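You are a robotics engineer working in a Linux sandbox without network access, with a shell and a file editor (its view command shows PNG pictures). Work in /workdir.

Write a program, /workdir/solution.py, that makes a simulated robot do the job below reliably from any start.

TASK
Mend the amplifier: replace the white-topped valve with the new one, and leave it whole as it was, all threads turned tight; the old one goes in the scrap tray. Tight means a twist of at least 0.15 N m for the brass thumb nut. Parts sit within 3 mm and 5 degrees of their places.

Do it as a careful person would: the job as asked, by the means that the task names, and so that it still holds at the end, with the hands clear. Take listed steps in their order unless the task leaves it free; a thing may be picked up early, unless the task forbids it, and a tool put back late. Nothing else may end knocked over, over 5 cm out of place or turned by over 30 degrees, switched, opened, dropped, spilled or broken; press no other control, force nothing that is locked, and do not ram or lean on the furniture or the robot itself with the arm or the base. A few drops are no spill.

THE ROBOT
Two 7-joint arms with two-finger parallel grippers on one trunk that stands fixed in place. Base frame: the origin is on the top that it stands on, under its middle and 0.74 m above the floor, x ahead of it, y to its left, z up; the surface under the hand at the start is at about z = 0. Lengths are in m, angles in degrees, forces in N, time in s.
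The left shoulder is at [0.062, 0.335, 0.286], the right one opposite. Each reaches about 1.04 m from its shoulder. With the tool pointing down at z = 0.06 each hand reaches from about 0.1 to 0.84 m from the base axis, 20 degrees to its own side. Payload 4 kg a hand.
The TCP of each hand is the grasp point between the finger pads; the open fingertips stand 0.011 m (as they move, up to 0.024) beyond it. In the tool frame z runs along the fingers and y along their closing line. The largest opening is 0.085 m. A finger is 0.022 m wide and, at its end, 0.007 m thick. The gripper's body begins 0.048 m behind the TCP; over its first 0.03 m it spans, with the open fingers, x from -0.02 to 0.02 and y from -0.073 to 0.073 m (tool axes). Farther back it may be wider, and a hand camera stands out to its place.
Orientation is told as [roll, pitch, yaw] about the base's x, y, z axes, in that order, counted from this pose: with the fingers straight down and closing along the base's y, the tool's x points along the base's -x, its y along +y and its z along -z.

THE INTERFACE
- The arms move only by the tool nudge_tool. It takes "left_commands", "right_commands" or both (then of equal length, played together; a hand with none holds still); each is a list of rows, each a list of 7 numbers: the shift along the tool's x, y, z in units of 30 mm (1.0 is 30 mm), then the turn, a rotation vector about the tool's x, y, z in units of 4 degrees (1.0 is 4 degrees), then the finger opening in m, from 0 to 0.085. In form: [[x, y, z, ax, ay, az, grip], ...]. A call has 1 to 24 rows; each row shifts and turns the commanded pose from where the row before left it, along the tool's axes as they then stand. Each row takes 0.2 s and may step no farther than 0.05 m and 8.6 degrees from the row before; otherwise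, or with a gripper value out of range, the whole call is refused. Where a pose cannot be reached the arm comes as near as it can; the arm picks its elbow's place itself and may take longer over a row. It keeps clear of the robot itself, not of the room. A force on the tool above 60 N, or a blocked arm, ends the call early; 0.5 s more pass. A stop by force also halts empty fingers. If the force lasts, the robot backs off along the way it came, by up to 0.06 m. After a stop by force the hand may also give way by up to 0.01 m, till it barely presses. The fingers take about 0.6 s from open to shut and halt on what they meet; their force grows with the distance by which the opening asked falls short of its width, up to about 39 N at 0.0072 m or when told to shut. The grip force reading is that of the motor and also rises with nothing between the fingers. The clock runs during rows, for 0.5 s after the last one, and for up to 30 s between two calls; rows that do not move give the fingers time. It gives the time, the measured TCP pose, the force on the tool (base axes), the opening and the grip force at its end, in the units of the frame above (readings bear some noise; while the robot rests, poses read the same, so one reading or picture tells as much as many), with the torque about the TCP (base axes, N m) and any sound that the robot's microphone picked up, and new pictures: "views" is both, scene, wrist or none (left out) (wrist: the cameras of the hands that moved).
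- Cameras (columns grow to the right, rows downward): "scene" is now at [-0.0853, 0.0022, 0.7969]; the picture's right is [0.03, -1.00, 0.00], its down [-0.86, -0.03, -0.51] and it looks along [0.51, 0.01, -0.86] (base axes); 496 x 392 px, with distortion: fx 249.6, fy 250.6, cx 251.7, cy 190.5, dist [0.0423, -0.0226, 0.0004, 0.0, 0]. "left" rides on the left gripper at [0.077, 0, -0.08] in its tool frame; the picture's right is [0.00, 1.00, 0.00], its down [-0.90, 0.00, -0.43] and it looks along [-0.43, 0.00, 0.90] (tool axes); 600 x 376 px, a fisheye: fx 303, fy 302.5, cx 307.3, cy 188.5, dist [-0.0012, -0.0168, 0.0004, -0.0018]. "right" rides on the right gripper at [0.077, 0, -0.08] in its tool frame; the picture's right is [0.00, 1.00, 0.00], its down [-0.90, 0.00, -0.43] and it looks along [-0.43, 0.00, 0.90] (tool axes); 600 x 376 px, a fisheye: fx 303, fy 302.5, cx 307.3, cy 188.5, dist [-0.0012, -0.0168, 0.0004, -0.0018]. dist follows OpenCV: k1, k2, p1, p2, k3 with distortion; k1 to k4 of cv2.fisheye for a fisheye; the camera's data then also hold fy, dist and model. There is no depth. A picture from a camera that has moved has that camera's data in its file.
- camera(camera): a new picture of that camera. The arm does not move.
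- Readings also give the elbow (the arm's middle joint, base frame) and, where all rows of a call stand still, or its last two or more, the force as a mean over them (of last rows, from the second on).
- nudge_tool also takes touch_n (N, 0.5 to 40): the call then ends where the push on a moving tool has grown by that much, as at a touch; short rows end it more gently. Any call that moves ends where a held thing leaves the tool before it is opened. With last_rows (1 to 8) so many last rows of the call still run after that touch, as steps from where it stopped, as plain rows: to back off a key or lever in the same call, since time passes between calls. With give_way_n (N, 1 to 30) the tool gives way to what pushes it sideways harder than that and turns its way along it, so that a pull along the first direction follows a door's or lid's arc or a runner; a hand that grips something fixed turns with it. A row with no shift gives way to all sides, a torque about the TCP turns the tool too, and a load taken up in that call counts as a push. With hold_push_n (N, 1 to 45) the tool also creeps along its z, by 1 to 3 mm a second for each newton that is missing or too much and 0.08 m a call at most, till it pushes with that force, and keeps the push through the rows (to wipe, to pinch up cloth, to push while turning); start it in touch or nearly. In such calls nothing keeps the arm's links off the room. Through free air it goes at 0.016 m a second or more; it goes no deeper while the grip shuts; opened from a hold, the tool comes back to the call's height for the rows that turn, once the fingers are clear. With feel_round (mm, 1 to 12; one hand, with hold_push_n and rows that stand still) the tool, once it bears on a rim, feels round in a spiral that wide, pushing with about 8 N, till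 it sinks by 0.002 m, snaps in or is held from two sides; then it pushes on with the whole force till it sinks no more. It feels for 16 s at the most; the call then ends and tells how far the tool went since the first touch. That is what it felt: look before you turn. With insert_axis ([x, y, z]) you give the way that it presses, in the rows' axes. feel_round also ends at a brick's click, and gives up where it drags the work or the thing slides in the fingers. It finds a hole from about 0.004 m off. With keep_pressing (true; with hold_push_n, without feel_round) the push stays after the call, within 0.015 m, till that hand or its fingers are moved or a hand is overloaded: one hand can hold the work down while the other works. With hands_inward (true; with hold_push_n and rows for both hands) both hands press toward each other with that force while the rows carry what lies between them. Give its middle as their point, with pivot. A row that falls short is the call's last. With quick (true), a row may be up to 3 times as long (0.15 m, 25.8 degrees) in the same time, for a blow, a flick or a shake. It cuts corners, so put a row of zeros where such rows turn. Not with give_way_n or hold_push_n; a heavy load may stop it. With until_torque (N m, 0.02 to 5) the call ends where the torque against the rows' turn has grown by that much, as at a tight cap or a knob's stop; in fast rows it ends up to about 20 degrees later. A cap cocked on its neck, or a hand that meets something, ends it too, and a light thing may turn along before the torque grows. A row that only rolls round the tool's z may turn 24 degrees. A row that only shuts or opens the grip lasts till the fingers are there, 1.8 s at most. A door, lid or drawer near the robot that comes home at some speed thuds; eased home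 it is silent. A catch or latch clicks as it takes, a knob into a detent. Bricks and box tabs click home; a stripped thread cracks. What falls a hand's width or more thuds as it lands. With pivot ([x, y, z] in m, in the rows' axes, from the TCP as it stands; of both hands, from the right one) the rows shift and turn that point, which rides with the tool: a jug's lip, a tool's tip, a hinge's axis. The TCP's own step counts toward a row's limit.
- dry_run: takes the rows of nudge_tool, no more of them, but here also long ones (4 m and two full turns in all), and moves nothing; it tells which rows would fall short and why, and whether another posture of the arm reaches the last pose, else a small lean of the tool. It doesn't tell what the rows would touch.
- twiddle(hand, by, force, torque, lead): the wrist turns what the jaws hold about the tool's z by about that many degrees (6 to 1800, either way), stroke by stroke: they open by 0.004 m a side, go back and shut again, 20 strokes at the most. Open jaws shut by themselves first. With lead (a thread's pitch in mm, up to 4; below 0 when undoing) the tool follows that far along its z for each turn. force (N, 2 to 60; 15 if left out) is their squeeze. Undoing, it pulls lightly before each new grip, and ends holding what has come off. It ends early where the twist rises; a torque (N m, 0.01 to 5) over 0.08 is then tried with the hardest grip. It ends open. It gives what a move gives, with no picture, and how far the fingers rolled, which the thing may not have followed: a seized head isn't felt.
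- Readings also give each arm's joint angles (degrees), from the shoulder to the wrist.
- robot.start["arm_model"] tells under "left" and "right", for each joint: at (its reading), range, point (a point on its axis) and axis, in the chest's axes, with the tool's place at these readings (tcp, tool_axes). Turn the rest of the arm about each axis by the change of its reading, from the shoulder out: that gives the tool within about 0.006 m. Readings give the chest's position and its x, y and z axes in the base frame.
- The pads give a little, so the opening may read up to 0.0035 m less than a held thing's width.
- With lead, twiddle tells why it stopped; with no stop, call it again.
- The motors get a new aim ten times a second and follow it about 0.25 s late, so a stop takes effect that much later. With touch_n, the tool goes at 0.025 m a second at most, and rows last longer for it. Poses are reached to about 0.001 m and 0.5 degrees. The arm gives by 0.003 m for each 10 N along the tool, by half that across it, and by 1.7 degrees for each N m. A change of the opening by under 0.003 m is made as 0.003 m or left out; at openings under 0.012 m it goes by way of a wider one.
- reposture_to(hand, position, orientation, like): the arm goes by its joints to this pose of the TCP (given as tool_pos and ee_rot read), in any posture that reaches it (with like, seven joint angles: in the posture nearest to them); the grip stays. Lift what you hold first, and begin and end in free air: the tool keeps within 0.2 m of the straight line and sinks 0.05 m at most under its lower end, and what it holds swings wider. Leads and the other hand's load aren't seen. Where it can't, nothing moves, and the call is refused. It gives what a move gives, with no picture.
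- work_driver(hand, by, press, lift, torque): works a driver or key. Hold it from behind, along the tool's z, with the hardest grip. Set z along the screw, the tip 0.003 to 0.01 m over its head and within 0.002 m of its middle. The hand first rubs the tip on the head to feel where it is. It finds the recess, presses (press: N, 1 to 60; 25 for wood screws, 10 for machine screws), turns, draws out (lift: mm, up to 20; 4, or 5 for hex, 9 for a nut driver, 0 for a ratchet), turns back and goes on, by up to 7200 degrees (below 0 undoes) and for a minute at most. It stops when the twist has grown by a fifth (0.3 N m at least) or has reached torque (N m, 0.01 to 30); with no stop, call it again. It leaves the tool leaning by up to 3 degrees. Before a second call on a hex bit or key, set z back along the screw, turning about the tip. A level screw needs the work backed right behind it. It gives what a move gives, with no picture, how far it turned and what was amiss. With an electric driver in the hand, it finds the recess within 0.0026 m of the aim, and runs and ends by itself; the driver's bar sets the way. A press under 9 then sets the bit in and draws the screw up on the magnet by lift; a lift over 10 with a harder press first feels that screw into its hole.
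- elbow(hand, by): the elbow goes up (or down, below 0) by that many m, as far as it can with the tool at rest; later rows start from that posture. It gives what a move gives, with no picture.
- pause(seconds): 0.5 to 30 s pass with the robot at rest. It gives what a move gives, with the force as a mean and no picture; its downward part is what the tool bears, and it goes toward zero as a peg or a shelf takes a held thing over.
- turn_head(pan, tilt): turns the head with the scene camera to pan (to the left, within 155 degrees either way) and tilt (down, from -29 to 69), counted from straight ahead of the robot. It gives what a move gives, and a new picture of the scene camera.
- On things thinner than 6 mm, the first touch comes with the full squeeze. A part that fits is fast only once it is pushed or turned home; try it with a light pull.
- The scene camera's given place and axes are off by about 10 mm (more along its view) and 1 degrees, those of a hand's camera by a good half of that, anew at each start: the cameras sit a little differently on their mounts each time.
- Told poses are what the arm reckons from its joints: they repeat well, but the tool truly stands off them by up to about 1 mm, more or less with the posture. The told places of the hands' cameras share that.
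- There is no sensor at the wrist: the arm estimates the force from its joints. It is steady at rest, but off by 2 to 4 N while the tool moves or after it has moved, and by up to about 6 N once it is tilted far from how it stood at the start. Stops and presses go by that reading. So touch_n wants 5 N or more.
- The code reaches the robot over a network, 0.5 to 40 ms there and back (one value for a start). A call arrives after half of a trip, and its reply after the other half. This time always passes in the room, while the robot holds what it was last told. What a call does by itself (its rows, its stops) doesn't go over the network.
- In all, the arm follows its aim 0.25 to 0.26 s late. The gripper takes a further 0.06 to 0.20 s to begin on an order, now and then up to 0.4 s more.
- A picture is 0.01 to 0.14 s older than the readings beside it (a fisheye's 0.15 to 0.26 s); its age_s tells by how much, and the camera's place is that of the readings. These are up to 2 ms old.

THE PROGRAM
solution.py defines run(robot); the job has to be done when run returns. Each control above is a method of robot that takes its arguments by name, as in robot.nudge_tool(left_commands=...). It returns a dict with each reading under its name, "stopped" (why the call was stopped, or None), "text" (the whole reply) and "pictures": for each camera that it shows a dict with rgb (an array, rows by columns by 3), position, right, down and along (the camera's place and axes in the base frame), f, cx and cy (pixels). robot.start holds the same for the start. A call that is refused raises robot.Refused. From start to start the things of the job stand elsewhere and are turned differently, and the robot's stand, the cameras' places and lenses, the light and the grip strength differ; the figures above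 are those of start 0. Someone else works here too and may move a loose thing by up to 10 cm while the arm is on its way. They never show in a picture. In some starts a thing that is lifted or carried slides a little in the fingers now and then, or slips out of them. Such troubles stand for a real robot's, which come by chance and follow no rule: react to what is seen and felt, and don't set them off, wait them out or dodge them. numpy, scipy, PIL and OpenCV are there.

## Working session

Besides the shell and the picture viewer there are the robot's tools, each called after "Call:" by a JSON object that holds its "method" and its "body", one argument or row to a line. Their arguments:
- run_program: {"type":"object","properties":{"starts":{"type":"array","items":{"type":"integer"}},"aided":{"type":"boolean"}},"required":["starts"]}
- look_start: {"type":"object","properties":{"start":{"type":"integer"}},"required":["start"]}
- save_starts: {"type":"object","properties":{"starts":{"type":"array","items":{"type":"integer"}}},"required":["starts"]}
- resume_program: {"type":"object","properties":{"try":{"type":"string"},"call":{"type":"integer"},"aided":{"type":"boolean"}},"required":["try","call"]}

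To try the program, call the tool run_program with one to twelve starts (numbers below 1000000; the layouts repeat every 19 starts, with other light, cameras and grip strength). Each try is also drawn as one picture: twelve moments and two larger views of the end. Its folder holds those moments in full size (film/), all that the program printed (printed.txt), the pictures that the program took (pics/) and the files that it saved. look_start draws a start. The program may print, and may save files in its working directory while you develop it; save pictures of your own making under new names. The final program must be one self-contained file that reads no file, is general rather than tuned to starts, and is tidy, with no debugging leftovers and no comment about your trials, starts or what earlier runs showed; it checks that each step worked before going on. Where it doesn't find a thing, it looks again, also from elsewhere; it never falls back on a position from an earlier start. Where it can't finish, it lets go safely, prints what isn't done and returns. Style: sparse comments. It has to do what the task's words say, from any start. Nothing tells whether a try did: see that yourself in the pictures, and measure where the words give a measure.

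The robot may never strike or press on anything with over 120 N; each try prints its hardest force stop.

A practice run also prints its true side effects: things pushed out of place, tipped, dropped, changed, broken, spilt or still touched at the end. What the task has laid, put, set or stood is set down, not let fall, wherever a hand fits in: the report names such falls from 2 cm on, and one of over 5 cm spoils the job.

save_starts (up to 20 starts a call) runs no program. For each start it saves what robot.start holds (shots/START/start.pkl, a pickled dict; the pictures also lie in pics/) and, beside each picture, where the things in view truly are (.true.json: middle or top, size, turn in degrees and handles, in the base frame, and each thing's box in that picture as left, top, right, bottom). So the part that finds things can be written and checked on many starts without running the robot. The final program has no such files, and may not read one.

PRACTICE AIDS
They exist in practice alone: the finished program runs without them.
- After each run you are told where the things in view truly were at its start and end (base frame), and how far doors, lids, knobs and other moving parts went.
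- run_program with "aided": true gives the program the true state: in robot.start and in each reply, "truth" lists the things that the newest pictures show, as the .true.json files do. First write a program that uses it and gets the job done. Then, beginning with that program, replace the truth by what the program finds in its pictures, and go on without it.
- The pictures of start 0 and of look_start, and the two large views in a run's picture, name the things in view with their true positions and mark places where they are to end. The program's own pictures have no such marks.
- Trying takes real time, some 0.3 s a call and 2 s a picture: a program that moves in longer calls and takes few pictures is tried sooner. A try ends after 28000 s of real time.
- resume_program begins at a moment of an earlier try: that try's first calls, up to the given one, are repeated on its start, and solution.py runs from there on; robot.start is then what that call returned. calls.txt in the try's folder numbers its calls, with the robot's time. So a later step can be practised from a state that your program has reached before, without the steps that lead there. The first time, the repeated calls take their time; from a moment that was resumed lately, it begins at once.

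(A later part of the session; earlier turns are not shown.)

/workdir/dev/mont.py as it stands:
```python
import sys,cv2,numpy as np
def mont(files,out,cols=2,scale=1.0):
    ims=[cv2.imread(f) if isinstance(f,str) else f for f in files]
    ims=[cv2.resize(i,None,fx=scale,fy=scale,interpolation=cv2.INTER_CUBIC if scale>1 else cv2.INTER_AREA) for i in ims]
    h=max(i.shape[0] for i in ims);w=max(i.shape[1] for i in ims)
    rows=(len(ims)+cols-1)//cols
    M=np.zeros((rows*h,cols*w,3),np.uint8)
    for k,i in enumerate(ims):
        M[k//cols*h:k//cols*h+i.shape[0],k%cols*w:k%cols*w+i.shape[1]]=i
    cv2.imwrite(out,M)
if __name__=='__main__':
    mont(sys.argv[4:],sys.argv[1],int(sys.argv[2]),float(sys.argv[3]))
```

```bash
cd /workdir && sed -n 1,420p dev/job.py
```

```text
# ---------------------------------------------------------------- the job

HAND = np.vstack([lattice(part, 0.015) for part in (
    PALM, box((-0.04, 0.04), (-0.04, 0.04), (-0.078, -0.35)), box((0.04, 0.1), (-0.025, 0.025), (-0.062, -0.2)))])
BASE_GRIP, GLASS_GRIP, GRIP_DEPTH = 0.024, 0.0664, 0.013
NUT_GRIP, CAGE_GRIP = 0.0265, 0.0815
NUT_OPENING, CAGE_OPENING, VALVE_OPENING, PASSING_OPENING = 0.038, 0.068, 0.044, 0.056
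STROKE = 264
MEETING = np.array([0.33, 0.0, 0.25])
ATTEMPTS = 3


def hand_points(*gaps):
    return np.vstack([lattice(part, 0.006) for gap in gaps for part in finger_boxes(gap)] + [HAND])


def clearance(points, things):
    return min(thing.distance(points).min() for thing in things)


def apart(a, b):
    return np.linalg.norm((a - b)[:2])


def base_grasp(valve):
    """The hand's pose on the base of a valve whose x axis points at the hand, the camera on the side of the pins."""
    R = axes(-valve.R[:, 0], -valve.R[:, 2])
    return valve.at([0, 0, BASE_GRIP]) - GRIP_DEPTH * R[:, 2], R


def laid_valve(middle, way):
    return new_valve(middle - VALVE_MIDDLE * way, axes(way, UP))


class Job:
    def __init__(self, robot):
        self.link = Link(robot)
        self.left, self.right = self.link.arms
        self.board = self.amp = self.socket = self.cage_grip = None
        self.loose = {}
        self.nut_out = 0.0
        self.tried_socket = False

    def other(self, arm):
        return self.right if arm is self.left else self.left

    def use(self, arm):
        self.other(arm).park()
        return arm

    @property
    def holder(self):
        return next((arm for arm in self.link.arms if arm.load), None)

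    def fixtures(self):
        """The robot's own posts, the block on the board and the leaflet behind it."""
        post = box((-0.04, 0.04), (-0.04, 0.04), (0, 0.34))
        feet = [np.zeros(3)] + [arm.chain.point[0] * [1, 1, 0] for arm in self.link.arms]
        return [Thing([], foot, rot(UP, yaw), bulk=[post]) for foot in feet for yaw in (0, 45)] + [
            Thing([], self.board.at([-0.064, -0.2, 0]), self.board.R, bulk=[box((-0.022, 0.022), (-0.022, 0.022), (0, 0.025))]),
            Thing([], self.board.at([0.145, 0, 0]), self.board.R @ rot(Y, 25), bulk=[box((0, 0.02), (-0.26, 0.26), (0, 0.3))])]

    def obstacles(self, but=None):
        return self.fixtures() + [self.amp] + [thing for name, thing in self.loose.items() if name != but]

    # ---- looking

    def survey(self):
        picture = self.link.state['pictures'].get('scene')
        for pan in (0, 30, -30, None):
            self.board = picture and spot_board(View(picture, Camera()))
            if self.board or pan is None:
                break
            picture = self.link.call('turn_head', pan=pan, tilt=62)['pictures']['scene']
        require(self.board, 'the parts board was not found')
        for arm in self.link.arms:
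            if not arm.parked:
                side = np.sign(arm.chain.shoulder[1])
                arm.move(np.array([min(arm.p[0], 0.3), side * max(side * arm.p[1], 0.15), 0.34]), within=0.02)
        self.calibrate(self.use(self.right))
        views = self.calibrate(self.use(self.left))
        for name, view, end in itertools.product(('tray', 'new valve'), views, (0.2, -0.2)):
            found = name not in self.loose and self.spot(name, view, self.board.at([0, end, 0]))
            if found:
                self.loose[name] = found

    def calibrate(self, arm):
        """Finds how the hand's camera really sits by fitting the board, the chassis and the nut from all round."""
        arm.camera.mount = np.zeros(6)
        p = self.board.at([-0.02, 0, 0.28])
        arm.cross(p, arm.upright(p))
        views, poses = [arm.picture()], [(arm.p, arm.R, arm.gap)]
        self.amp = spot_amplifier(views[0], self.board.p, self.board.yaw)
        require(self.amp, 'the amplifier was not found')
        for wrist, y, z in ((135, 0, 0.22), (45, 0.12, 0.26), (45, -0.12, 0.26), (-45, 0, 0.22), (-135, -0.12, 0.26), (-135, 0.12, 0.26)):
            p = self.amp.at([0, y, z])
            arm.travel(p, arm.upright(p, wrist))
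            views.append(arm.picture())
            poses.append((arm.p, arm.R, arm.gap))
        fit(views, [self.board, self.amp], (30, 20, 10, 5), arm.camera)
        balance(arm.camera, views, self.board)
        nut = new_nut(self.amp.at([0, 0, CAGE_TOP]))
        support = fit(views, [self.board, self.amp, nut], camera=arm.camera)
        note('calibrate', list(support.values()), self.amp.p, self.amp.yaw, nut.p, arm.camera.mount)
        require(support[BOARD] > 120 and support[CHASSIS] > 120 and support[NUT] > 30, 'the camera could not be checked')
        for view, pose in zip(views, poses):
            view.hide_hand(*pose)
        return views

    def sight_amplifier(self, arm, z=0.21):
        """Fits the amplifier in two views from opposite sides, and follows it if it has been moved."""
        for _ in range(4):
            p, views = self.amp.at([0, 0, z]), []
            for wrist in sorted((90, -90), key=lambda wrist: abs(wrist - arm.q[6])):
                arm.cross(p, arm.upright(p, wrist), z)
                views.append(arm.look())
            fit(views, [self.amp])
            note('amp', self.amp.p, self.amp.yaw, [borne_out(view, self.amp) for view in views])
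            if min(borne_out(view, self.amp) for view in views) > 20 and apart(self.amp.p, p) < 0.015:
                return views
            self.amp = spot_amplifier(views[-1], p, self.amp.yaw) or self.amp
            fit(views[-1:], [self.amp], (12, 8, 4, 2.5))
        raise Trouble('the amplifier was not found')

    def spot(self, name, view, near):
        if name == 'nut':
            return spot_nut(view.without(self.fixtures()), near, self.board, self.amp)
        view = view.without(self.obstacles(name))
        if name == 'tray':
            return spot_tray(view, near)
        if name == 'cage':
            return spot_cage(view, near)
        valve = spot_valve(view, near, self.board)
        if valve:
            note('top level', name, top_level([view], valve))
        return valve

    def search(self, arm, name):
        """Finds a loose thing from above, where it was last or else anywhere round the board."""
        places = [self.board.at([x, y, 0]) for y in (-0.2, 0.2, -0.33, 0.33, 0) for x in (-0.08, 0.05)]
        if name in self.loose:
            places.insert(0, self.loose[name].middle)
        for place in places:
            for _ in range(3):
                view = self.look_down(arm, place)
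                found = self.spot(name, view, place)
                if found is None:
                    break
                self.loose[name] = found
                if apart(found.middle, place) < 0.06:
                    fit([view], [found], (12, 8, 4, 2.5))
                    note('found', name, found.middle, found.yaw, heading(found.R[:, 2]))
                    return view, found
                place = found.middle
        raise Trouble(f'the {name} was not found')

    def look_down(self, arm, place, z=0.21):
        p = np.r_[place[:2], max(z, 0.255) if arm.load else z]
        out = (p - arm.chain.shoulder) * [1, 1, 0]
        p += unit(out) * (np.clip(np.linalg.norm(out), 0.24, 0.62) - np.linalg.norm(out))
        p += 0.025 * arm.upright(p)[:, 0] * [1, 1, 0]
        arm.cross(p, arm.upright(p), p[2], within=0.02)
        return arm.look()

    def free_spot(self, arm, size, tool_z, ends):
        """The place on the bare board with most room for something of this size."""
        footprint = lattice(box((-size[0] / 2, size[0] / 2), (-size[1] / 2, size[1] / 2), (0,)), 0.012) @ self.board.R.T
        for end in ends:
            centre = self.board.at([0.05, end * 0.2, BOARD_TOP])
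            grid, colours, shown = self.look_down(arm, centre, 0.24).plan(centre, 0.2, 0.004)
            bare = cv2.medianBlur(((is_board(colours) > 0.5) & shown).astype(np.uint8), 5)
            room = cv2.distanceTransform(bare, cv2.DIST_L2, 3) * 0.004
            options = []
            for p in grid[20:-20:2, 20:-20:2].reshape(-1, 3):
                cells = np.round((p + footprint - grid[0, 0]) / 0.004).astype(int)
                options.append((room[cells[:, 0], cells[:, 1]].min(), tuple(p)))
            for margin, p in sorted(options, reverse=True):
                p, at = np.array(p), np.r_[p[:2], tool_z]
                if margin > 0.008 and arm.ease(at, arm.rolled(at, DOWN, 0)) > 0 and self.amp.distance(at[None]) > 0.06:
                    return p
        raise Trouble('no room was found on the board')

    # ---- picking up and setting down

    def reach_for(self, arm, p, R, opening, clear, name):
        """Brings the open hand from that far back down onto its grasp, feeling its way."""
        arm.open(opening)
        arm.cross(p - clear * R[:, 2], R, within=0.001)
        require(not arm.feel(p, 0.005), f'the fingers met something beside the {name}')

    def pick_up(self, arm, name, grasp, width, opening):
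        """Takes an upright thing, looking at it again from close by before the hand goes down."""
        left_at = self.loose.get(name)
        view, thing = self.search(arm, name)
        p, R = grasp(thing)
        arm.open(opening)
        arm.cross(p + 0.065 * UP, R)
        close, before = arm.look(), thing.p
        fit([close], [thing], (12, 8, 4, 2.5))
        note('close', name, thing.p, thing.yaw, borne_out(close, thing), left_at and (left_at.p, left_at.yaw))
        require(borne_out(close, thing) > 15 and apart(thing.p, before) < 0.008, f'the {name} is not where it was')
        fit([view, close], [thing])
        note('both', name, thing.p, thing.yaw)
        if left_at and np.linalg.norm(thing.p - left_at.p) < 0.002 and abs(wrap(thing.yaw - left_at.yaw, 180)) < 2:
            thing = left_at
        self.reach_for(arm, *grasp(thing), opening, 0.04, name)
        arm.take(name, thing, width)
        del self.loose[name]

    def set_down(self, arm, place, p, R, opening, z=0.21):
        arm.cross(p + 0.045 * UP, R, z)
        if not arm.feel(p + 0.006 * UP, 0.005):
            arm.feel(p - 0.015 * UP, 0.0015)
        require(abs(arm.p[2] - p[2]) < 0.014, f'something is in the way of the {arm.load.name}')
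        place.p[:2] += (arm.p - p)[:2]
        self.loose[arm.load.name] = place
        arm.open(opening)
        arm.back_off(0.06)

    def lay_down(self, arm, middle, way):
        """Lays the valve that is held by its base there, whichever way round is easier."""
        places = [laid_valve(middle, sign * way) for sign in (1, -1)]
        place = max(places, key=lambda place: arm.ease(*arm.placing(place)))
        require(arm.ease(*arm.placing(place)) > 0, f'the place for the {arm.load.name} is out of reach')
        self.set_down(arm, place, *arm.placing(place), BASE_WIDTH + 0.008, 0.24)

    # ---- the nut

    def nut_on_stud(self, views):
        nut = new_nut(self.amp.at([0, 0, CAGE_TOP + NUT_PITCH * min(self.nut_out, NUT_TURNS)]))
        support = fit(views, [nut])[NUT]
        note('nut', nut.p, support)
        return nut if support > 16 and apart(nut.p, self.amp.p) < 0.004 else None

    def stud_grasp(self, arm, roll):
        p = self.amp.at([0, 0, CAGE_TOP + NUT_GRIP + NUT_PITCH * min(self.nut_out, NUT_TURNS)])
        return p, arm.rolled(p, DOWN, roll * arm.chain.roll_sign)

    def take_nut(self, arm):
        def grasp(nut):
            p, points = nut.at([0, 0, NUT_GRIP]), hand_points(NUT_OPENING)
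            turns = [arm.rolled(p, DOWN, wrist) for wrist in (0, 30, -30, 60, -60, 90, -90, 120, -120)]
            return p, max(turns, key=lambda R: min(clearance(p + points @ R.T, self.obstacles('nut')), 0.01))

        nut = self.nut_on_stud(self.sight_amplifier(arm))
        if nut:
            self.loose.pop('nut', None)
            self.unscrew(arm, nut)
        else:
            self.pick_up(arm, 'nut', grasp, NUT_WIDTH, NUT_OPENING)

    def unscrew(self, arm, nut):
        self.amp.p[:2] = nut.p[:2]
        self.reach_for(arm, *self.stud_grasp(arm, STROKE / 2), NUT_OPENING, 0.035, 'nut')
        for _ in range(14):
            arm.arrive(*self.stud_grasp(arm, STROKE / 2), 0.0012)
            arm.take('nut', nut, NUT_WIDTH)
            last = self.nut_out + STROKE / 360 > NUT_TURNS
            if last:
                arm.line(arm.aim_p + 0.001 * UP)
            self.stroke(arm, -STROKE)
            if last and not arm.feel(arm.aim_p + 0.008 * UP, 0.001):
                self.nut_out = NUT_TURNS
                arm.back_off(0.02, 0.006)
                return
            arm.open(NUT_OPENING)
            arm.spin(STROKE)
        raise Trouble('the nut did not come off')

    def stroke(self, arm, deg, **options):
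        before = arm.q[6]
        stopped = arm.spin(deg, 0 if 'hold_push_n' in options else NUT_PITCH * deg / 360, **options)
        self.nut_out -= (arm.q[6] - before) * arm.chain.roll_sign / 360
        return stopped

    def put_nut_aside(self, arm, spot):
        p = spot + NUT_GRIP * UP
        self.set_down(arm, new_nut(spot), p, arm.rolled(p, DOWN, 0), NUT_OPENING)

    def remove_nut(self):
        arm = self.use(self.left)
        spot = self.free_spot(arm, (0.05, 0.05), 0.035, (-1, 1))
        if not arm.load:
            self.take_nut(arm)
        self.put_nut_aside(arm, spot)

    def start_nut(self, arm):
        self.sight_amplifier(arm)
        p, R = self.stud_grasp(arm, -STROKE / 2)
        arm.travel(p + 0.035 * UP, R)
        arm.move(p + 0.018 * UP, R, step=0.01, within=0.0006)
        arm.feel(p - 0.005 * UP, 0.0015, 6)
        if arm.p[2] > p[2] + 0.007:
            arm.wait(2, hold_push_n=6, feel_round=4)
        require(-0.003 < arm.p[2] - p[2] < 0.007, 'the nut does not go onto the stud')
        self.stroke(arm, STROKE, hold_push_n=4)
        arm.open(NUT_OPENING)

    def refit_nut(self):
        arm = self.use(self.left)
        if arm.load:
            self.put_nut_aside(arm, self.free_spot(arm, (0.05, 0.05), 0.035, (-1, 1)))
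        if self.nut_out < NUT_TURNS - 0.1 and self.nut_on_stud(self.sight_amplifier(arm)):
            self.reach_for(arm, *self.stud_grasp(arm, STROKE / 2), NUT_OPENING, 0.035, 'nut')
        else:
            self.take_nut(arm)
            self.nut_out = NUT_TURNS
            self.start_nut(arm)
        while self.nut_out > 0.5 + STROKE / 360:
            arm.spin((-STROKE / 2 - arm.q[6] * arm.chain.roll_sign))
            arm.arrive(*self.stud_grasp(arm, -STROKE / 2), 0.0012)
            arm.shut(NUT_WIDTH)
            stopped = self.stroke(arm, STROKE, until_torque=0.15)
            arm.open(NUT_OPENING)
            if stopped:
                break
        arm.spin(-arm.q[6] * arm.chain.roll_sign)
        arm.arrive(*self.stud_grasp(arm, 0), 0.0012)
        for _ in range(6):
            reply = self.link.call('twiddle', hand=arm.side, by=540, force=30, torque=0.28, lead=1000 * NUT_PITCH)
            arm.sync()
            arm.grip = arm.gap
            self.nut_out -= abs(reply['fingers rolled']) / 360
            if 'rose' in (reply['stopped'] or '') and abs(reply['fingers rolled']) < 15:
                break
        else:
            raise Trouble('the nut did not come tight')
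        note('nut out', self.nut_out)
        self.nut_out = 0.0
        arm.open(NUT_OPENING)
        arm.back_off(0.04)

    # ---- the cage

    def across(self, arm):
        """The upright hand, in the amplifier's frame, that closes from front to back and is easier on the wrist."""
        p = self.amp.at([0, 0, CAGE_TOP])
        return min((rot(UP, yaw) @ DOWN for yaw in (90, -90)), key=lambda R: abs(arm.chain.posture(p, self.amp.R @ R)[0][6]))

    def cage_in_place(self, views):
        cage = new_cage(self.amp.at([0, 0, CHASSIS_TOP]), self.amp.yaw)
        cage.free = [0, 1, 2, 5]
        support = fit(views, [cage])[CAGE]
        note('cage', cage.p, cage.yaw, support)
        return cage if support > 60 and apart(cage.p, self.amp.p) < 0.008 else None

    def take_cage(self, arm):
        def grasp(cage):
            return cage.at([0, 0, CAGE_GRIP]), rot(UP, wrap(cage.yaw - self.amp.yaw, 180)) @ self.amp.R @ self.cage_grip

        if self.cage_in_place(self.sight_amplifier(arm)):
            self.loose.pop('cage', None)
            cage = new_cage(self.amp.at([0, 0, CHASSIS_TOP]), self.amp.yaw)
            self.reach_for(arm, *grasp(cage), CAGE_OPENING, 0.05, 'cage')
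            arm.take('cage', cage, CAGE_WIDTH)
        else:
            self.pick_up(arm, 'cage', grasp, CAGE_WIDTH, CAGE_OPENING)
        arm.back_off(0.02, 0.005)
        arm.back_off(0.09, 0.012)

    def cage_spot(self, arm):
        return new_cage(self.free_spot(arm, (CAGE_WIDTH, 0.118), 0.09, (1, -1)), self.board.yaw)

    def put_cage_aside(self, arm, place):
        self.set_down(arm, place, place.at([0, 0, CAGE_GRIP]), place.R @ self.cage_grip, CAGE_OPENING, 0.255)

    def remove_cage(self):
        arm = self.use(self.left)
        self.cage_grip = self.across(arm)
        place = self.cage_spot(arm)
        if not arm.load:
            self.take_cage(arm)
        self.put_cage_aside(arm, place)

    def refit_cage(self):
        arm = self.use(self.left)
        if arm.load:
            self.put_cage_aside(arm, self.cage_spot(arm))
        self.take_cage(arm)
        p, R = self.amp.at([0, 0, CHASSIS_TOP + CAGE_GRIP]), self.amp.R @ self.cage_grip
        arm.cross(p + 0.11 * UP, R, 0.255, within=0.001)
        view = arm.look()
        note('amp still', borne_out(view, self.amp))
        require(borne_out(view, self.amp) > 8, 'the amplifier is not where it was')
        require(not arm.feel(p + 0.025 * UP, 0.005), 'the cage does not go over the valves')
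        arm.arrive(p + 0.025 * UP, R, 0.0006)
        arm.feel(p - 0.006 * UP)
        if arm.p[2] > p[2] + 0.003:
            arm.wait(2, hold_push_n=10, feel_round=4)
            arm.feel(np.r_[arm.p[:2], p[2] - 0.006])
        require(arm.p[2] < p[2] + 0.01, 'the cage does not sit down')
        arm.open(CAGE_OPENING)
        arm.back_off(0.06)
        require(self.cage_in_place(self.sight_amplifier(arm)), 'the cage is not in its place')

    # ---- passing a valve between the hands

    def meeting(self, top):
        """The valve where the hands pass it, its x axis toward the hand that has its base."""
        toward_top = np.sign(top.chain.shoulder[1]) * Y
        R = axes(UP + 0.36 * toward_top, -toward_top)
        return new_valve(MEETING - BASE_GRIP * R[:, 2], R)

    def glass_grasp(self, top, wrist):
        valve = self.meeting(top)
        p = valve.at([0, 0, GLASS_GRIP])
        return p, top.rolled(p, axes(-valve.R[:, 2], X), wrist)

    def inspect(self, top):
        """Shows the valve in the top hand to the other hand's camera from four sides; tells if its key was seen."""
        viewer, held = self.other(top), top.load.thing
        side = 1 if top.q[6] > 0 else -1
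        top.cross(*self.glass_grasp(top, 135 * side), 0.26)
        p, R = base_grasp(self.meeting(top))
        viewer.open(PASSING_OPENING)
        viewer.cross(p - 0.05 * R[:, 2], R, min(0.26, viewer.aim_p[2]))
        camera, views = Camera(viewer.camera.gain, np.repeat([0.0007, 0.004], 3)), []
        for wrist in side * np.array([135, 45, -45, -135]):
```

```bash
cd /workdir && sed -n 421,900p dev/job.py; cat dev/wrap.py dev/rp.py dev/lg.sh dev/t11.py
```

```text
            if views:
                top.travel(*self.glass_grasp(top, wrist))
            views.append(viewer.look().seen_from(top.p, top.R, camera))
        held.solids, held.free = [RAISED_BASE, SPIGOT], [0, 1, 2, 3, 4]
        support = fit(views, [held], (20, 12, 6, 3, 2.5), camera)
        key = stripe_angle(views, held)
        note('held', held.p, held.R[:, 2], held.yaw, key, list(support.values()), top.carried.middle)
        require(support[RAISED_BASE] > 60, 'the valve in the hand was not seen well')
        if key is not None:
            held.R = held.R @ rot(UP, key)
        return key is not None

    def pass_down(self, top):
        receiver, valve = self.other(top), top.carried
        valve = new_valve(valve.p, axes(valve.R[:, 2], self.meeting(top).R[:, 0]))
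        p, R = base_grasp(valve)
        receiver.move(p - 0.04 * R[:, 2], R, within=0.001)
        require(not receiver.feel(p, 0.005), 'the hands met')
        receiver.take(top.load.name, valve, BASE_WIDTH)
        top.open(PASSING_OPENING)
        top.back_off(0.015)

    def pass_up(self, giver, turn):
        """The top hand takes the valve by its glass, with its x axis as near to turn's as the valve allows."""
        top, valve = self.other(giver), giver.carried
        p, R = valve.at([0, 0, GLASS_GRIP]), axes(-valve.R[:, 2], turn[:, 0])
        top.travel(p + (top.aim_p - p) @ R[:, 2] * R[:, 2], R, 0.001)
        require(not top.feel(p, 0.005), 'the hands met')
        top.take(giver.load.name, valve, GLASS_WIDTH)
        giver.open(PASSING_OPENING)
        giver.back_off(0.05)

    def lying_grasp(self, name, valve, arms):
        """The best way for one of the arms to take the lying valve by its base."""
        points, obstacles = hand_points(BASE_WIDTH, VALVE_OPENING), self.obstacles(name)
        straight = axes(-axes(valve.R[:, 2], UP)[:, 0], -valve.R[:, 2])
        options = []
        for roll, pitch, depth in itertools.product(range(-30, 31, 6), range(-30, 19, 6), (0.013, 0.016, 0.019)):
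            R = straight @ rot(X, roll) @ rot(Y, pitch)
            p = valve.at([0, 0, BASE_GRIP]) - depth * R[:, 2]
            hand = p + points @ R.T
            if min(hand[:, 2].min(), clearance(hand, [self.board])) < 0:
                continue
            low = hand[:, 2] < p[2] + 0.025
            room = min(clearance(hand[low], obstacles) / 0.004, clearance(hand[~low], obstacles) / 0.012, 1)
            for arm in arms:
                ease = min(arm.ease(p, R), arm.ease(p - 0.04 * R[:, 2], R))
                if min(room, ease) > 0:
                    options.append(((abs(roll) + 0.7 * abs(pitch)) / 30 + 100 * depth - 3 * room - 2 * ease, arm, p, R))
        require(options, f'no way was found to take the {name}')
        return min(options, key=lambda option: option[0])[1:]

    def take_lying_valve(self, name):
        valve = self.search(self.use(self.right if self.left.parked else self.left), name)[1]
        arm, p, R = self.lying_grasp(name, valve, self.link.arms)
        self.use(arm).open(VALVE_OPENING)
        arm.cross(p - 0.07 * R[:, 2], arm.leaned(p - 0.07 * R[:, 2], R), within=0.01)
        valve = self.spot(name, arm.look(), valve.middle)
        require(valve, f'the {name} is not where it was')
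        before, self.loose[name] = self.loose[name], valve
        note('valve', valve.middle, heading(valve.R[:, 2]))
        require(apart(valve.middle, before.middle) < 0.03, f'the {name} is not where it was')
        arm, p, R = self.lying_grasp(name, valve, [arm])
        arm.move(p - 0.04 * R[:, 2], R, within=0.001)
        require(not arm.feel(p, 0.004), f'the fingers met something beside the {name}')
        arm.take(name, new_valve(valve.p, axes(valve.R[:, 2], -R[:, 2])), BASE_WIDTH)
        del self.loose[name]
        arm.back_off(0.04, 0.012)

    # ---- the valves

    def seat(self, socket):
        return new_valve(self.amp.at(socket + VALVE_SEAT * UP), self.amp.R @ rot(UP, 180))

    def stands(self, views, socket):
        """Whether a valve stands in the socket: it then hides the red chassis behind it."""
        points = self.seat(socket).at(lathe((0.06, 0.008), (0.07, 0.008)))
        red = np.mean([is_red(view.colour(view.project(points))) for view in views])
        note('red behind', red)
        return red < 0.3

    def take_valve(self, name, views):
        """Draws it from the socket if the left hand's views show it there, or else picks it up where it lies."""
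        if not views or not self.stands(views, self.socket):
            return self.take_lying_valve(name)
        arm, valve = self.left, self.seat(self.socket)
        self.reach_for(arm, valve.at([0, 0, GLASS_GRIP]), self.amp.R @ self.across(arm), VALVE_OPENING, 0.07, name)
        arm.take(name, valve, GLASS_WIDTH)
        self.loose.pop(name, None)
        arm.back_off(0.02, 0.003)
        arm.back_off(0.11)

    def take_old_valve(self):
        views = self.sight_amplifier(self.use(self.left))
        if self.socket is None:
            sockets = sorted((side * SOCKET_SPACING / 2 * Y for side in (1, -1)), key=lambda s: top_level(views, self.seat(s)))
            plain, white = (top_level(views, self.seat(socket)) for socket in sockets)
            note('domes', plain, white, sockets[1])
            require(white > 1.5 * plain, 'neither valve has a white top')
            self.socket = sockets[1]
        self.take_valve('old valve', views)

    def scrap_old_valve(self):
        if not self.holder:
            self.take_old_valve()
        if self.holder.load.width == GLASS_WIDTH:
            top = self.holder
            self.inspect(top)
            self.pass_down(top)
            top.back_off(0.045)
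        arm = self.use(self.holder)
        tray = self.search(arm, 'tray')[1]
        self.lay_down(arm, tray.at([0, 0, TRAY_FLOOR + BASE_WIDTH / 2]), tray.R[:, 1])
        arm.look()

    def present(self, giver):
        top = self.other(giver)
        giver.cross(*giver.placing(self.meeting(top)), 0.24)
        giver.picture()
        p, R = self.glass_grasp(top, 135)
        top.open(PASSING_OPENING)
        top.cross(p - 0.05 * R[:, 2], R, 0.3)
        self.pass_up(giver, R)

    def line_up_key(self, top):
        """Takes the valve anew till its key will face the socket's with the fingers clear of the stud."""
        wanted = heading(self.across(top).T @ -X)
        for _ in range(5):
            off = wrap(top.load.thing.yaw - wanted) if self.inspect(top) else 50
            note('off', off)
            if abs(off) < 25:
                self.other(top).back_off(0.07, 0.03)
                return
            p, R = self.glass_grasp(top, -off / 2 * top.chain.roll_sign)
            top.travel(p, R)
            self.pass_down(top)
            self.pass_up(self.other(top), R @ rot(UP, off))
        raise Trouble('the key of the new valve could not be lined up')

    def insert(self, arm):
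        self.sight_amplifier(arm, 0.245)
        p, R = arm.placing(self.seat(self.socket))
        arm.cross(p + 0.115 * UP, R, within=0.001)
        self.tried_socket = True
        require(not arm.feel(p + 0.025 * UP, 0.005), 'the new valve met something above the socket')
        arm.arrive(p + 0.025 * UP, R, 0.0006)
        arm.picture()
        snaps = self.link.snaps
        arm.feel(p - 0.004 * UP, 0.0015, 6)
        if arm.p[2] > p[2] + 0.0085:
            arm.wait(2, hold_push_n=8, feel_round=4)
        require(arm.p[2] < p[2] + 0.0085, 'the pins do not go into the socket')
        for force in (25, 32):
            if self.link.snaps == snaps or force == 25:
                arm.wait(10, hold_push_n=force)
        require(self.link.snaps > snaps, 'the new valve does not snap home')
        arm.open(VALVE_OPENING)
        arm.back_off(0.07)

    def fit_new_valve(self):
        if not self.holder:
            self.take_valve('new valve', self.tried_socket and self.sight_amplifier(self.use(self.left)))
        if self.holder.load.width == BASE_WIDTH:
            self.present(self.holder)
        self.line_up_key(self.holder)
        self.insert(self.use(self.holder))

    # ---- getting out of trouble

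    def recover(self):
        """Frees both hands from whatever they are at, keeping hold of what comes along."""
        for arm in self.link.arms:
            arm.sync()
            if arm.load and not arm.holding:
                self.loose[arm.load.name], arm.load = arm.carried, None
        for arm in sorted(self.link.arms, key=lambda arm: arm.holding):
            if arm.parked or arm.holding and not arm.feel(arm.aim_p - 0.03 * arm.aim_R[:, 2], 0.003, 12):
                continue
            if arm.grip == 0 and arm.gap > 0.005:
                arm.open(min(arm.gap + 0.012, WIDE))
            arm.line(arm.aim_p - 0.05 * arm.aim_R[:, 2], step=0.015)
            arm.open(max(arm.grip, VALVE_OPENING))

    def attempt(self, step):
        for tried in range(ATTEMPTS):
            try:
                if tried:
                    self.recover()
                step()
                return True
            except Trouble as trouble:
                print(f'{step.__name__}: {trouble}')
                note('TROUBLE', trouble)
        return False

    def finish(self):
        views = self.sight_amplifier(self.use(self.left))
        require(self.nut_on_stud(views) and self.cage_in_place(views), 'the amplifier is not whole')
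        self.left.rise(0.3)


def run(robot):
    job = Job(robot)
    steps = [job.survey, job.remove_nut, job.remove_cage, job.scrap_old_valve, job.fit_new_valve, job.refit_cage,
             job.refit_nut, job.finish]
    while steps and job.attempt(steps[0]):
        steps.pop(0)
    if steps:
        print('Not done:', ', '.join(step.__name__.replace('_', ' ') for step in steps))
    else:
        print('Done.')


# ======== dev wrapper
import pickle as _pk, sys as _sys, os as _os, time as _time, traceback as _tb
np.set_printoptions(precision=4, suppress=True, linewidth=200)
_log = open('log.txt', 'w', buffering=1)
def note(*a): print(*a, file=_log)
_F = lambda v, k=1, d=1: '[' + ','.join(f'{x * k:.{d}f}' for x in v) + ']'
class _Rec:
    def __init__(s, robot, replay=None, upto=0):
        s.robot, s.Refused, s.n, s.seen = robot, robot.Refused, 0, {}
        s.tape = []
        if replay:
            with open(replay, 'rb') as f:
                try:
                    while len(s.tape) <= upto: s.tape.append(_pk.load(f))
                except EOFError: pass
        s.start = s.tape[0] if s.tape else robot.start
        s.out = open('tape.pkl', 'wb'); _pk.dump(s.start, s.out)
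        s.truth(s.start)
    def truth(s, r):
        for t in r.get('truth') or []:
            if 'centre' not in t or 'leaflet' in t['name']: continue
            name = t['name']
            if name == 'valve' and 'good' in s.seen and np.linalg.norm(np.subtract(t['centre'], s.seen['good'][0])) < 0.012: name = 'good'
            elif name == 'valve' and 'good' not in s.seen and t['centre'][2] > 0.08: name = 'good'
            v = (t['centre'], t['yaw'], t['tilt'])
            if s.seen.get(name) != v: note('        T', name, _F(v[0], 1000, 0), v[1], v[2])
            s.seen[name] = v
    def __getattr__(s, name):
        def call(**kw):
            if name != 'dry_run': s.n += 1
            if s.n < len(s.tape) and name != 'dry_run':
                old, _, r = s.tape[s.n]
                if old != name: raise SystemExit(f'replay: call {s.n} is {name}, tape has {old}')
            else:
                r = getattr(s.robot, name)(**kw)
            if name == 'dry_run': return r
            _pk.dump((name, kw, r), s.out); s.out.flush()
            side = kw.get('hand') or kw.get('camera') or ('left' if 'left_commands' in kw else 'right')
            f = _sys._getframe(1); path = []
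            while f:
                if f.f_code.co_name not in ('call', 'follow', 'line', 'run', '_run', '<module>', '<lambda>', 'attempt') and f.f_code.co_filename == call.__code__.co_filename: path.append(f.f_code.co_name)
                f = f.f_back
            opts = {k: (_F(v, 1, 0) if k == 'like' else v) for k, v in kw.items() if 'commands' not in k and k not in ('hand', 'camera', 'position', 'orientation')}
            rows = len(kw.get(side + '_commands', []))
            line = f'{s.n} {r.get("clock", "")} {".".join(path[::-1][-4:])} {side[0].upper()}{rows or ""} {opts or ""}'
            if name != 'camera' and side + '_tool_pos' in r:
                g = lambda k: r[side + '_' + k]
                extra = [x for x in r['text'].split('\n') if not x.startswith(('left_', 'right_', 'chest', 'head', 'clock', 'hardest')) and 'joints allow' not in x]
                line += f' {_F(g("tool_pos"), 1000)} {_F(g("ee_rot"))} F{_F(g("ft_force"))} g{g("finger_gap") * 1000:.1f} q{_F(g("joint angles"), 1, 0)} ' + ' | '.join(extra)
            note(line); s.truth(r)
            return r
        return call
_run = run
def run(robot):
    rec = _Rec(robot, *globals().get('REPLAY', ()))
    try: globals().get('experiment', _run)(rec)
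    except Exception:
        note(_tb.format_exc()); print(_tb.format_exc()[-300:])
    note('cpu', _time.process_time())
# replay helpers: the job object of a run as it stood at a call, using that run's own solution
exec(open('/workdir/dev/off.py').read())
import os,glob
note=lambda *a:None
def job_at(run,n):
    src=open(f'/workdir/runs/{run}/solution.py').read() if os.path.exists(f'/workdir/runs/{run}/solution.py') else open(f'/workdir/dev/hist/{run[:3]}.py').read()
    g={'note':lambda *a:None,'print':lambda *a:None}; exec(src.split('# ======== dev wrapper')[0],g)
    old=g['Job'](Fake(run,n))
    try:
        for st in ['survey','remove_nut','remove_cage','scrap_old_valve','fit_new_valve','refit_cage','refit_nut','finish']:
            old.attempt(getattr(old,st))
    except End: pass
    j=Job(Fake(run,n)); j.link.state=old.link.state
    j.board=new_board(old.board.p,old.board.yaw); j.amp=new_amplifier(old.amp.p,old.amp.yaw)
    for k in ('socket','cage_grip','nut_out'): setattr(j,k,getattr(old,k))
    def conv(name,t):
        new={'nut':lambda:new_nut(t.p),'cage':lambda:new_cage(t.p,0),'tray':lambda:new_tray(t.p,0)}.get(name,lambda:new_valve(t.p,t.R))()
        new.p,new.R=t.p,t.R
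        return new
    j.loose={k:conv(k,t) for k,t in old.loose.items()}
    for a,b in zip(j.link.arms,old.link.arms):
        a.camera.mount,a.camera.gain=b.camera.mount,b.camera.gain
        if b.load: a.load=Load(b.load.name,conv(b.load.name,b.load.thing),b.load.width)
    return j
def look_at(run,n,j=None):
    t=tape(run); j=j or job_at(run,n-1); arm=getattr(j,t[n][1]['camera']); j.link.state=state_at(t,n)
    v=view_at(t,n,j)
    return j,(v.without([arm.carried]) if arm.load else v)
def grid(ims,c):
    while len(ims)%c: ims.append(ims[0]*0)
    cv2.imwrite('/workdir/v/a.png',np.vstack([np.hstack(ims[i:i+c]) for i in range(0,len(ims),c)]))
#!/bin/bash
# lg.sh run [from to] : notes only, or the calls from..to
f=/workdir/runs/$1/log.txt
if [ -z "$2" ]; then awk '/^[0-9]+ /{n=$1; if ($0 ~ /heard|left the tool|above 60|blocked/) print substr($0,1,60) " ..." substr($0,length($0)-60); next} /^        T/{next} {print "[" n "] " $0}' $f | cut -c1-200
else awk -v a=$2 -v b=$3 '/^[0-9]+ /{n=$1} n>=a && n<=b' $f | sed -e 's/the force on the tool changed by as much as was.*/TOUCH/' -e 's/ q\[[^]]*\]//' | cut -c1-${4:-210}; fi
exec(open('/workdir/dev/rp.py').read())
import sys
which=sys.argv[1]; runs=sys.argv[2:]
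KEY={'nut':'brass thumb nut','cage':'black valve cage','tray':'scrap tray'}[which]
bad=[]
for run in runs:
    t=tape(run); j=job_at(run,40); last={}
    out=[]
    for n in range(len(t)):
        r=t[n] if n==0 else t[n][2]
        for x in r.get('truth') or []:
            if 'centre' in x: last[x['name']]=x
        if n<36 or t[n][0]!='camera' or KEY not in last: continue
        c=np.array(last[KEY]['centre']); arm=getattr(j,t[n][1]['camera']); j.link.state=state_at(t,n)
        if c[2]>0.06 or apart(c,arm.p)>0.13 or arm.R[2,2]>-0.8: continue
        v=view_at(t,n,j)
        if 0.025<arm.gap<0.035 and arm.grip is not None and abs(arm.gap-0.032)<0.002: v=v.without([new_valve(arm.p+arm.R@[0.024,0,0.013],arm.R@axes(-X,UP))])
        j.loose={}
        for nm,k,f in (('tray','scrap tray',new_tray),('cage','black valve cage',lambda p,y:new_cage(p-0.04*UP,y))):
            if nm!=which and k in last: j.loose[nm]=f(np.array(last[k]['centre']),last[k]['yaw']+90)
        v=v.without(j.obstacles())
        th={'nut':lambda:spot_nut(v,arm.p,j.board,j.amp),'cage':lambda:spot_cage(v,arm.p),'tray':lambda:spot_tray(v,arm.p)}[which]()
        tr={'nut':lambda:new_nut(np.r_[c[:2],0.009]),'cage':lambda:new_cage(c-0.04*UP,last[KEY]['yaw']+90),'tray':lambda:new_tray(c,last[KEY]['yaw']+90)}[which]()
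        fit([v],[tr],(4,2.5)); s=f'{n}: d{apart(c,arm.p)*1000:.0f} mem({(tr.p-c)[0]*1000:.1f},{(tr.p-c)[1]*1000:.1f}) {borne_out(v,tr):.2f} '
        if th:
            e0=(th.p-c)*1000; fit([v],[th],(12,8,4,2.5)); e=(th.p-c)*1000
            s+=f'spot({e0[0]:.0f},{e0[1]:.0f}) fit({e[0]:.1f},{e[1]:.1f}) {borne_out(v,th):.2f}'
        else: s+='NONE'
        if (not th or np.hypot(*e[:2])>3.5) and len(bad)<12: bad.append(cv2.resize(draw(v,[th or tr],2,(tr.middle,90),gamma=0.8),(300,300))); s+=' *'
        out.append(s)
    print(run); print('   '+'\n   '.join(out[:7]))
if bad: grid(bad,4)
```

```bash
cd /workdir && cat dev/off.py dev/mk.sh; ls dev/hist; for s in 4 5 10; do echo == $s; dev/lg.sh 020_start$s | head -90; done | head -150
```

```text
import sys,pickle,cv2,numpy as np
sys.path.insert(0,'/workdir/dev')
from mont import mont
np.set_printoptions(precision=4,suppress=True,linewidth=200)
note=print
for _f in ('see','arm','job'): exec(compile(open(f'/workdir/dev/{_f}.py').read(),_f+'.py','exec'))
def tape(run):
    out=[]
    with open(f'/workdir/runs/{run}/tape.pkl','rb') as f:
        try:
            while 1: out.append(pickle.load(f))
        except EOFError: pass
    return out
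class End(BaseException): pass
class Fake:
    class Refused(Exception): pass
    def __init__(s,run,upto=10**9):
        s.t=tape(run); s.start=s.t[0]; s.n=0; s.upto=upto
    def __getattr__(s,name):
        def call(**kw):
            s.n+=1
            if s.n>=len(s.t) or s.n>s.upto: raise End
            if s.t[s.n][0]!=name: print('mismatch',s.n,name,s.t[s.n][0]); raise End
            return s.t[s.n][2]
        return call
def state_at(t,n):
    st=dict(t[0])
    for c in t[1:n+1]: st.update(c[2])
    return st
def view_at(t,n,job,hide=True):
    side=t[n][1]['camera']; arm=getattr(job,side); keep=job.link.state
    job.link.state=state_at(t,n)
    v=View(t[n][2]['pictures'][side],arm.camera)
    if hide: v.hide_hand(arm.p,arm.R,arm.gap)
    job.link.state=keep
    return v
def draw(view,things,k=3,crop=None,reach=2.5,mask=True,gamma=0.7):
    im=np.clip(view.raw*view.camera.gain,0,255); im=(255*(im/255)**gamma).astype(np.uint8)[...,::-1].copy()
    if mask: im[view.open==0]=im[view.open==0]//2+np.uint8([0,0,60])
    im=cv2.resize(im,None,fx=k,fy=k,interpolation=cv2.INTER_CUBIC)
    P=lambda q:tuple(int(x) for x in np.round((q+0.5)*k-0.5))
    for t in things:
        for s in t.solids:
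            for q in view.project(t.at(s.outline((view.t-t.p)@t.R)[0])): cv2.circle(im,P(q),1,(0,0,255),-1)
            for q in edges(view,t,s,reach)[1]: cv2.circle(im,P(q),1,(0,255,0),-1)
    if crop is not None:
        c,r=crop; x,y=P(view.project(np.array(c))); r*=k
        im=cv2.copyMakeBorder(im,r,r,r,r,0)[max(y,0):max(y,0)+2*r,max(x,0):max(x,0)+2*r]
    return im
#!/bin/bash
cd /workdir; cat "$@" > solution.py
020.py
== 4
[18] calibrate [472, 331, 2, 113] [ 0.3209 -0.0077  0.    ] 0.01965657263521822 [ 0.3208 -0.0081  0.145 ] [-0.0013  0.0011  0.0041 -0.0047  0.006  -0.004 ]
[35] calibrate [530, 433, 1, 124] [ 0.322  -0.0099  0.    ] -0.02117144622076457 [ 0.3216 -0.01    0.145 ] [ 0.0019  0.0002  0.0085 -0.0071  0.0088  0.0003]
[35] top level new valve 64.90637
[43] amp [ 0.3221 -0.0103  0.    ] -0.19169868713302746 [38, 57]
[43] nut [ 0.3216 -0.0103  0.145 ] 58
[109] amp [ 0.3222 -0.0103  0.    ] -0.048080347831072394 [38, 60]
[109] cage [ 0.3219 -0.0106  0.0661] -0.23131884925267115 189
[131] amp [ 0.3221 -0.0105  0.    ] -0.008043100614492234 [44, 77]
[131] domes 49.55664 175.05774 [-0.    -0.034 -0.   ]
[131] red behind 0.0
137 285.1 take_old_valve.take_valve.back_off.move L7  [322.3 ...0.3] F[-0.9,0.1,-0.5] g28.8 q[55,30,-0,99,0,51,34] heard: pop
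[150] ridge 9.323452
[150] ridge 6.864685
[150] ridge 77.09825
[150] ridge 7.599949
[150] held [-0.0015  0.      0.0665] [ 0.0011 -0.0084 -1.    ] 90.30765764786705 0.7024882188106872 [289, 68] [0.3293 0.0048 0.268 ]
[160] found tray [0.288  0.1973 0.0165] 0.9067764042938418 0.0
[171] top level new valve 115.27763
[171] found new valve [ 0.1526 -0.2384  0.0157] 110.0837863311876 110.0837863311876
[179] top level new valve 88.09907
[179] valve [ 0.151  -0.241   0.0157] 115.86471610450916
[204] ridge 123.491615
[204] ridge 20.673763
[204] ridge 23.459618
[204] ridge 27.49136
[204] held [-0.0012  0.0007  0.0635] [ 0.0045 -0.0097 -0.9999] 74.85867498154832 0.7094342685751529 [298, 66] [ 0.3299 -0.0052  0.2684]
[204] off 164.14923425311008
[225] ridge 26.353344
[225] ridge 111.68623
[225] ridge 26.955318
[225] ridge 22.516785
[225] held [ 0.0016 -0.0008  0.0641] [-0.0059  0.0189 -0.9998] -142.16706016338662 305.22989645659567 [313, 83] [ 0.3288 -0.0061  0.2672]
[225] off 2.6039174800671105
[234] amp [ 0.3212 -0.0084  0.    ] 0.2991265484076884 [51, 68]
243 467.0 fit_new_valve.insert.wait R10 {'hold_push_n': 25}  ... F[-2.5,-4.8,25.9] g28.8 q[58,25,14,114,-8,41,53] heard: snap
[255] amp [ 0.3224 -0.0103  0.    ] 0.041326045498234244 [74, 40]
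[255] cage [ 0.3186 -0.0092  0.0637] -0.15249695263971041 22
[267] found cage [0.4294 0.1893 0.049 ] -0.19403154687219948 0.0
[271] close cage [0.4302 0.1979 0.009 ] -0.05076913778044904 74 (array([0.4293, 0.1901, 0.009 ]), np.float64(-0.027214064436904255))
[271] TROUBLE the cage is not where it was
[279] amp [ 0.3223 -0.01    0.    ] 0.0052418327002636345 [43, 75]
[279] cage [ 0.3187 -0.0095  0.0643] 0.05714534658656162 29
[291] found cage [0.429  0.1894 0.049 ] -0.6479591582868358 0.0
[294] close cage [0.4298 0.1915 0.009 ] 0.038237082346124884 86 (array([0.4302, 0.1979, 0.009 ]), np.float64(-0.05076913778044904))
[294] both cage [0.4294 0.1902 0.009 ] -0.23137763128268493
[308] amp still 49
[322] amp [ 0.3223 -0.0102  0.    ] 0.038222443358612426 [37, 58]
[322] cage [ 0.3226 -0.01    0.0664] -0.40267289004385926 206
[328] amp [ 0.3223 -0.0102  0.    ] 0.08328264530781498 [60, 37]
[328] nut [ 0.3223 -0.0102  0.1498] 0
[330] found nut [ 0.3983 -0.2045  0.0155] 0.0 0.0
[334] close nut [ 0.3976 -0.2028  0.009 ] 0.0 29 (array([ 0.3966, -0.2018,  0.009 ]), np.float64(0.0))
[334] both nut [ 0.3975 -0.2028  0.009 ] 0.0
[346] amp [ 0.3227 -0.0104  0.    ] 0.34308664881103085 [59, 36]
[393] nut out 0.5119444444444435
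[401] amp [ 0.3227 -0.0103  0.    ] -0.004376285442008952 [38, 57]
[401] nut [ 0.3224 -0.0105  0.145 ] 51
[401] cage [ 0.323  -0.0101  0.066 ] -0.3542112372966036 195
[402] cpu 8.390376593
== 5
[19] calibrate [447, 379, 2, 165] [ 0.3208 -0.0083  0.    ] 0.08734444523819931 [ 0.3202 -0.0088  0.145 ] [-0.0004  0.0032  0.0087 -0.0015  0.0011  0.0075]
[36] calibrate [559, 421, 21, 125] [ 0.3218 -0.0101  0.    ] 0.2046093708627487 [ 0.3213 -0.01    0.145 ] [ 0.0028 -0.0025 -0.0084 -0.0056 -0.0039 -0.0041]
[36] top level new valve 80.89675
[42] amp [ 0.3214 -0.0102  0.    ] 0.35861345898524555 [52, 57]
[42] nut [ 0.3213 -0.0107  0.145 ] 64
[108] amp [ 0.3217 -0.0108  0.    ] 0.24103188666867492 [53, 58]
[108] cage [ 0.3214 -0.0109  0.0663] -0.0052586845809405825 200
[127] amp [ 0.3218 -0.0106  0.    ] 0.5882068400722398 [60, 75]
[127] domes 36.462112 148.01381 [-0.    -0.034 -0.   ]
[127] red behind 0.0
133 293.1 take_old_valve.take_valve.back_off.move L7  [322.2 ....4] F[-0.6,-0.4,-0.6] g28.9 q[52,30,-5,98,3,51,32] heard: pop
[146] ridge 23.201717
[146] ridge 24.545666
[146] ridge 75.4034
[146] ridge 26.146164
[146] held [-0.0011 -0.0003  0.0653] [ 0.0063  0.0034 -1.    ] 89.81205807803866 -0.13319238846567352 [240, 66] [0.3302 0.0058 0.2683]
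[156] found tray [0.2862 0.1976 0.0165] 0.4663620816390394 0.0
[167] top level new valve 77.61435
[167] found new valve [ 0.1838 -0.2305  0.0157] -104.57812114328988 -104.57812114328988
[175] top level new valve 92.63208
[175] valve [ 0.186  -0.2285  0.0157] -103.95529094127718
[202] ridge 36.39486
[202] ridge 26.169792
[202] ridge 21.51228
[202] ridge 134.57188
[202] held [-0.0009  0.0011  0.065 ] [ 0.0063 -0.0227 -0.9997] 74.24532878037148 247.50236761728115 [344, 83] [ 0.3298 -0.0051  0.2672]
[202] off -83.24760456140156
[223] ridge 22.817177
[223] ridge 28.292023
[223] ridge 102.24614
[223] ridge 22.503067
[223] held [-0.0004 -0.0007  0.066 ] [-0.0039  0.0223 -0.9997] -19.338833470229613 70.96417658944338 [335, 88] [ 0.3292 -0.0051  0.2658]
[223] off -0.3118699103796416
[230] amp [ 0.3203 -0.0089  0.    ] 0.8876852219664293 [51, 71]
239 469.5 fit_new_valve.insert.wait R10 {'hold_push_n': 25}  ... F[-4.1,-6.7,25.6] g28.9 q[41,26,-10,113,8,42,35] heard: snap
[250] amp [ 0.3212 -0.0107  0.    ] 0.4372498991095138 [76, 55]
[250] cage [ 0.3178 -0.0104  0.0664] 0.32688160306838054 21
[262] found cage [0.4266 0.1897 0.049 ] -0.21724199840589214 0.0
[266] close cage [0.4275 0.1908 0.009 ] 0.02279611686090869 79 (array([0.4279, 0.1898, 0.009 ]), np.float64(0.2529193205076697))
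[266] both cage [0.4274 0.19   0.009 ] 0.20666506039044816
[277] amp still 48
[291] amp [ 0.3214 -0.0104  0.    ] 0.35424682757637754 [50, 62]
[291] cage [ 0.321  -0.011   0.0663] 0.5030261116152548 211
[297] amp [ 0.3213 -0.0106  0.    ] 0.3450182090314039 [61, 47]
[297] nut [ 0.3213 -0.0106  0.1498] 0
[299] found nut [ 0.3959 -0.2018  0.0155] 0.0 0.0
[303] close nut [ 0.3961 -0.2008  0.009 ] 0.0 28 (array([ 0.3974, -0.2016,  0.009 ]), np.float64(0.0))
[303] both nut [ 0.396 -0.201  0.009] 0.0
[308] TROUBLE the left hand shut to 0.0000 m instead of 0.0252 m
[317] amp [ 0.3214 -0.0107  0.    ] 0.33500822178236017 [60, 51]
[317] nut [ 0.3214 -0.0107  0.1498] 0
[321] found nut [ 0.4501 -0.2427  0.0155] 0.0 0.0
[325] close nut [ 0.4511 -0.2416  0.009 ] 0.0 33 (array([ 0.396, -0.201,  0.009]), np.float64(0.0))
[325] both nut [ 0.4502 -0.2424  0.009 ] 0.0
[340] amp [ 0.3217 -0.0105  0.    ] 0.4028730575553475 [53, 59]
[363] nut out 0.18277777777777834
[371] amp [ 0.3213 -0.0105  0.    ] 0.3538502376909704 [55, 62]
[371] nut [ 0.3211 -0.0105  0.145 ] 52
[371] cage [ 0.3208 -0.0111  0.0664] 0.46028544046783715 198
[372] cpu 7.391397761
== 10
[18] calibrate [395, 335, 6, 165] [0.2698 0.0402 0.    ] 0.024528855613054457 [0.2698 0.04   0.145 ] [-0.0022  0.0032 -0.0021 -0.0062  0.007  -0.0032]
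[35] calibrate [508, 445, 12, 135] [0.2716 0.0403 0.    ] -0.05414767434087429 [0.2714 0.0403 0.145 ] [-0.0002  0.0042  0.0031 -0.0079  0.0097  0.0067]
[35] top level new valve 79.556595
[43] amp [0.272  0.0399 0.    ] 0.10951924872777218 [42, 61]
[43] nut [0.2716 0.0399 0.145 ] 49
[104] amp [0.272  0.0397 0.    ] 0.12983503687085432 [42, 59]
[104] cage [0.2717 0.0398 0.0663] 0.01678814488856593 190
[126] amp [0.272  0.0396 0.    ] 0.15237517895390823 [48, 76]
[126] domes 45.87805 158.04642 [-0.    -0.034 -0.   ]
[126] red behind 0.0
132 277.1 take_old_valve.take_valve.back_off.move L7  [272.4 ....5] F[0.7,-0.9,-1.9] g28.8 q[53,23,-5,112,3,45,30] heard: pop
[145] ridge 8.916225
[145] ridge 8.618782
[145] ridge 72.90944
[145] ridge 10.905296
[145] held [-0.001   0.0004  0.066 ] [-0.012  -0.0192 -0.9997] 90.3550766290355 1.314989346266482 [201, 62] [0.3302 0.0042 0.2684]
[156] found tray [0.2383 0.2643 0.0165] 0.619777086758555 0.0
[167] top level new valve 68.38216
[167] found new valve [ 0.1723 -0.2336  0.0241] -101.59894846247062 -101.59894846247062
[175] top level new valve 69.28288
[175] valve [ 0.1739 -0.231   0.0242] -100.43022007912609
[199] ridge 82.94469
[199] ridge 26.901722
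[199] ridge 31.391697
[199] ridge 138.38994
[199] held [-0.0013 -0.0007  0.0663] [ 0.0055  0.0075 -1.    ] 75.08935662267565 313.14953509156265 [251, 82] [ 0.3304 -0.0043  0.2672]
[199] off -148.06017671213954
[219] ridge 27.680992
```

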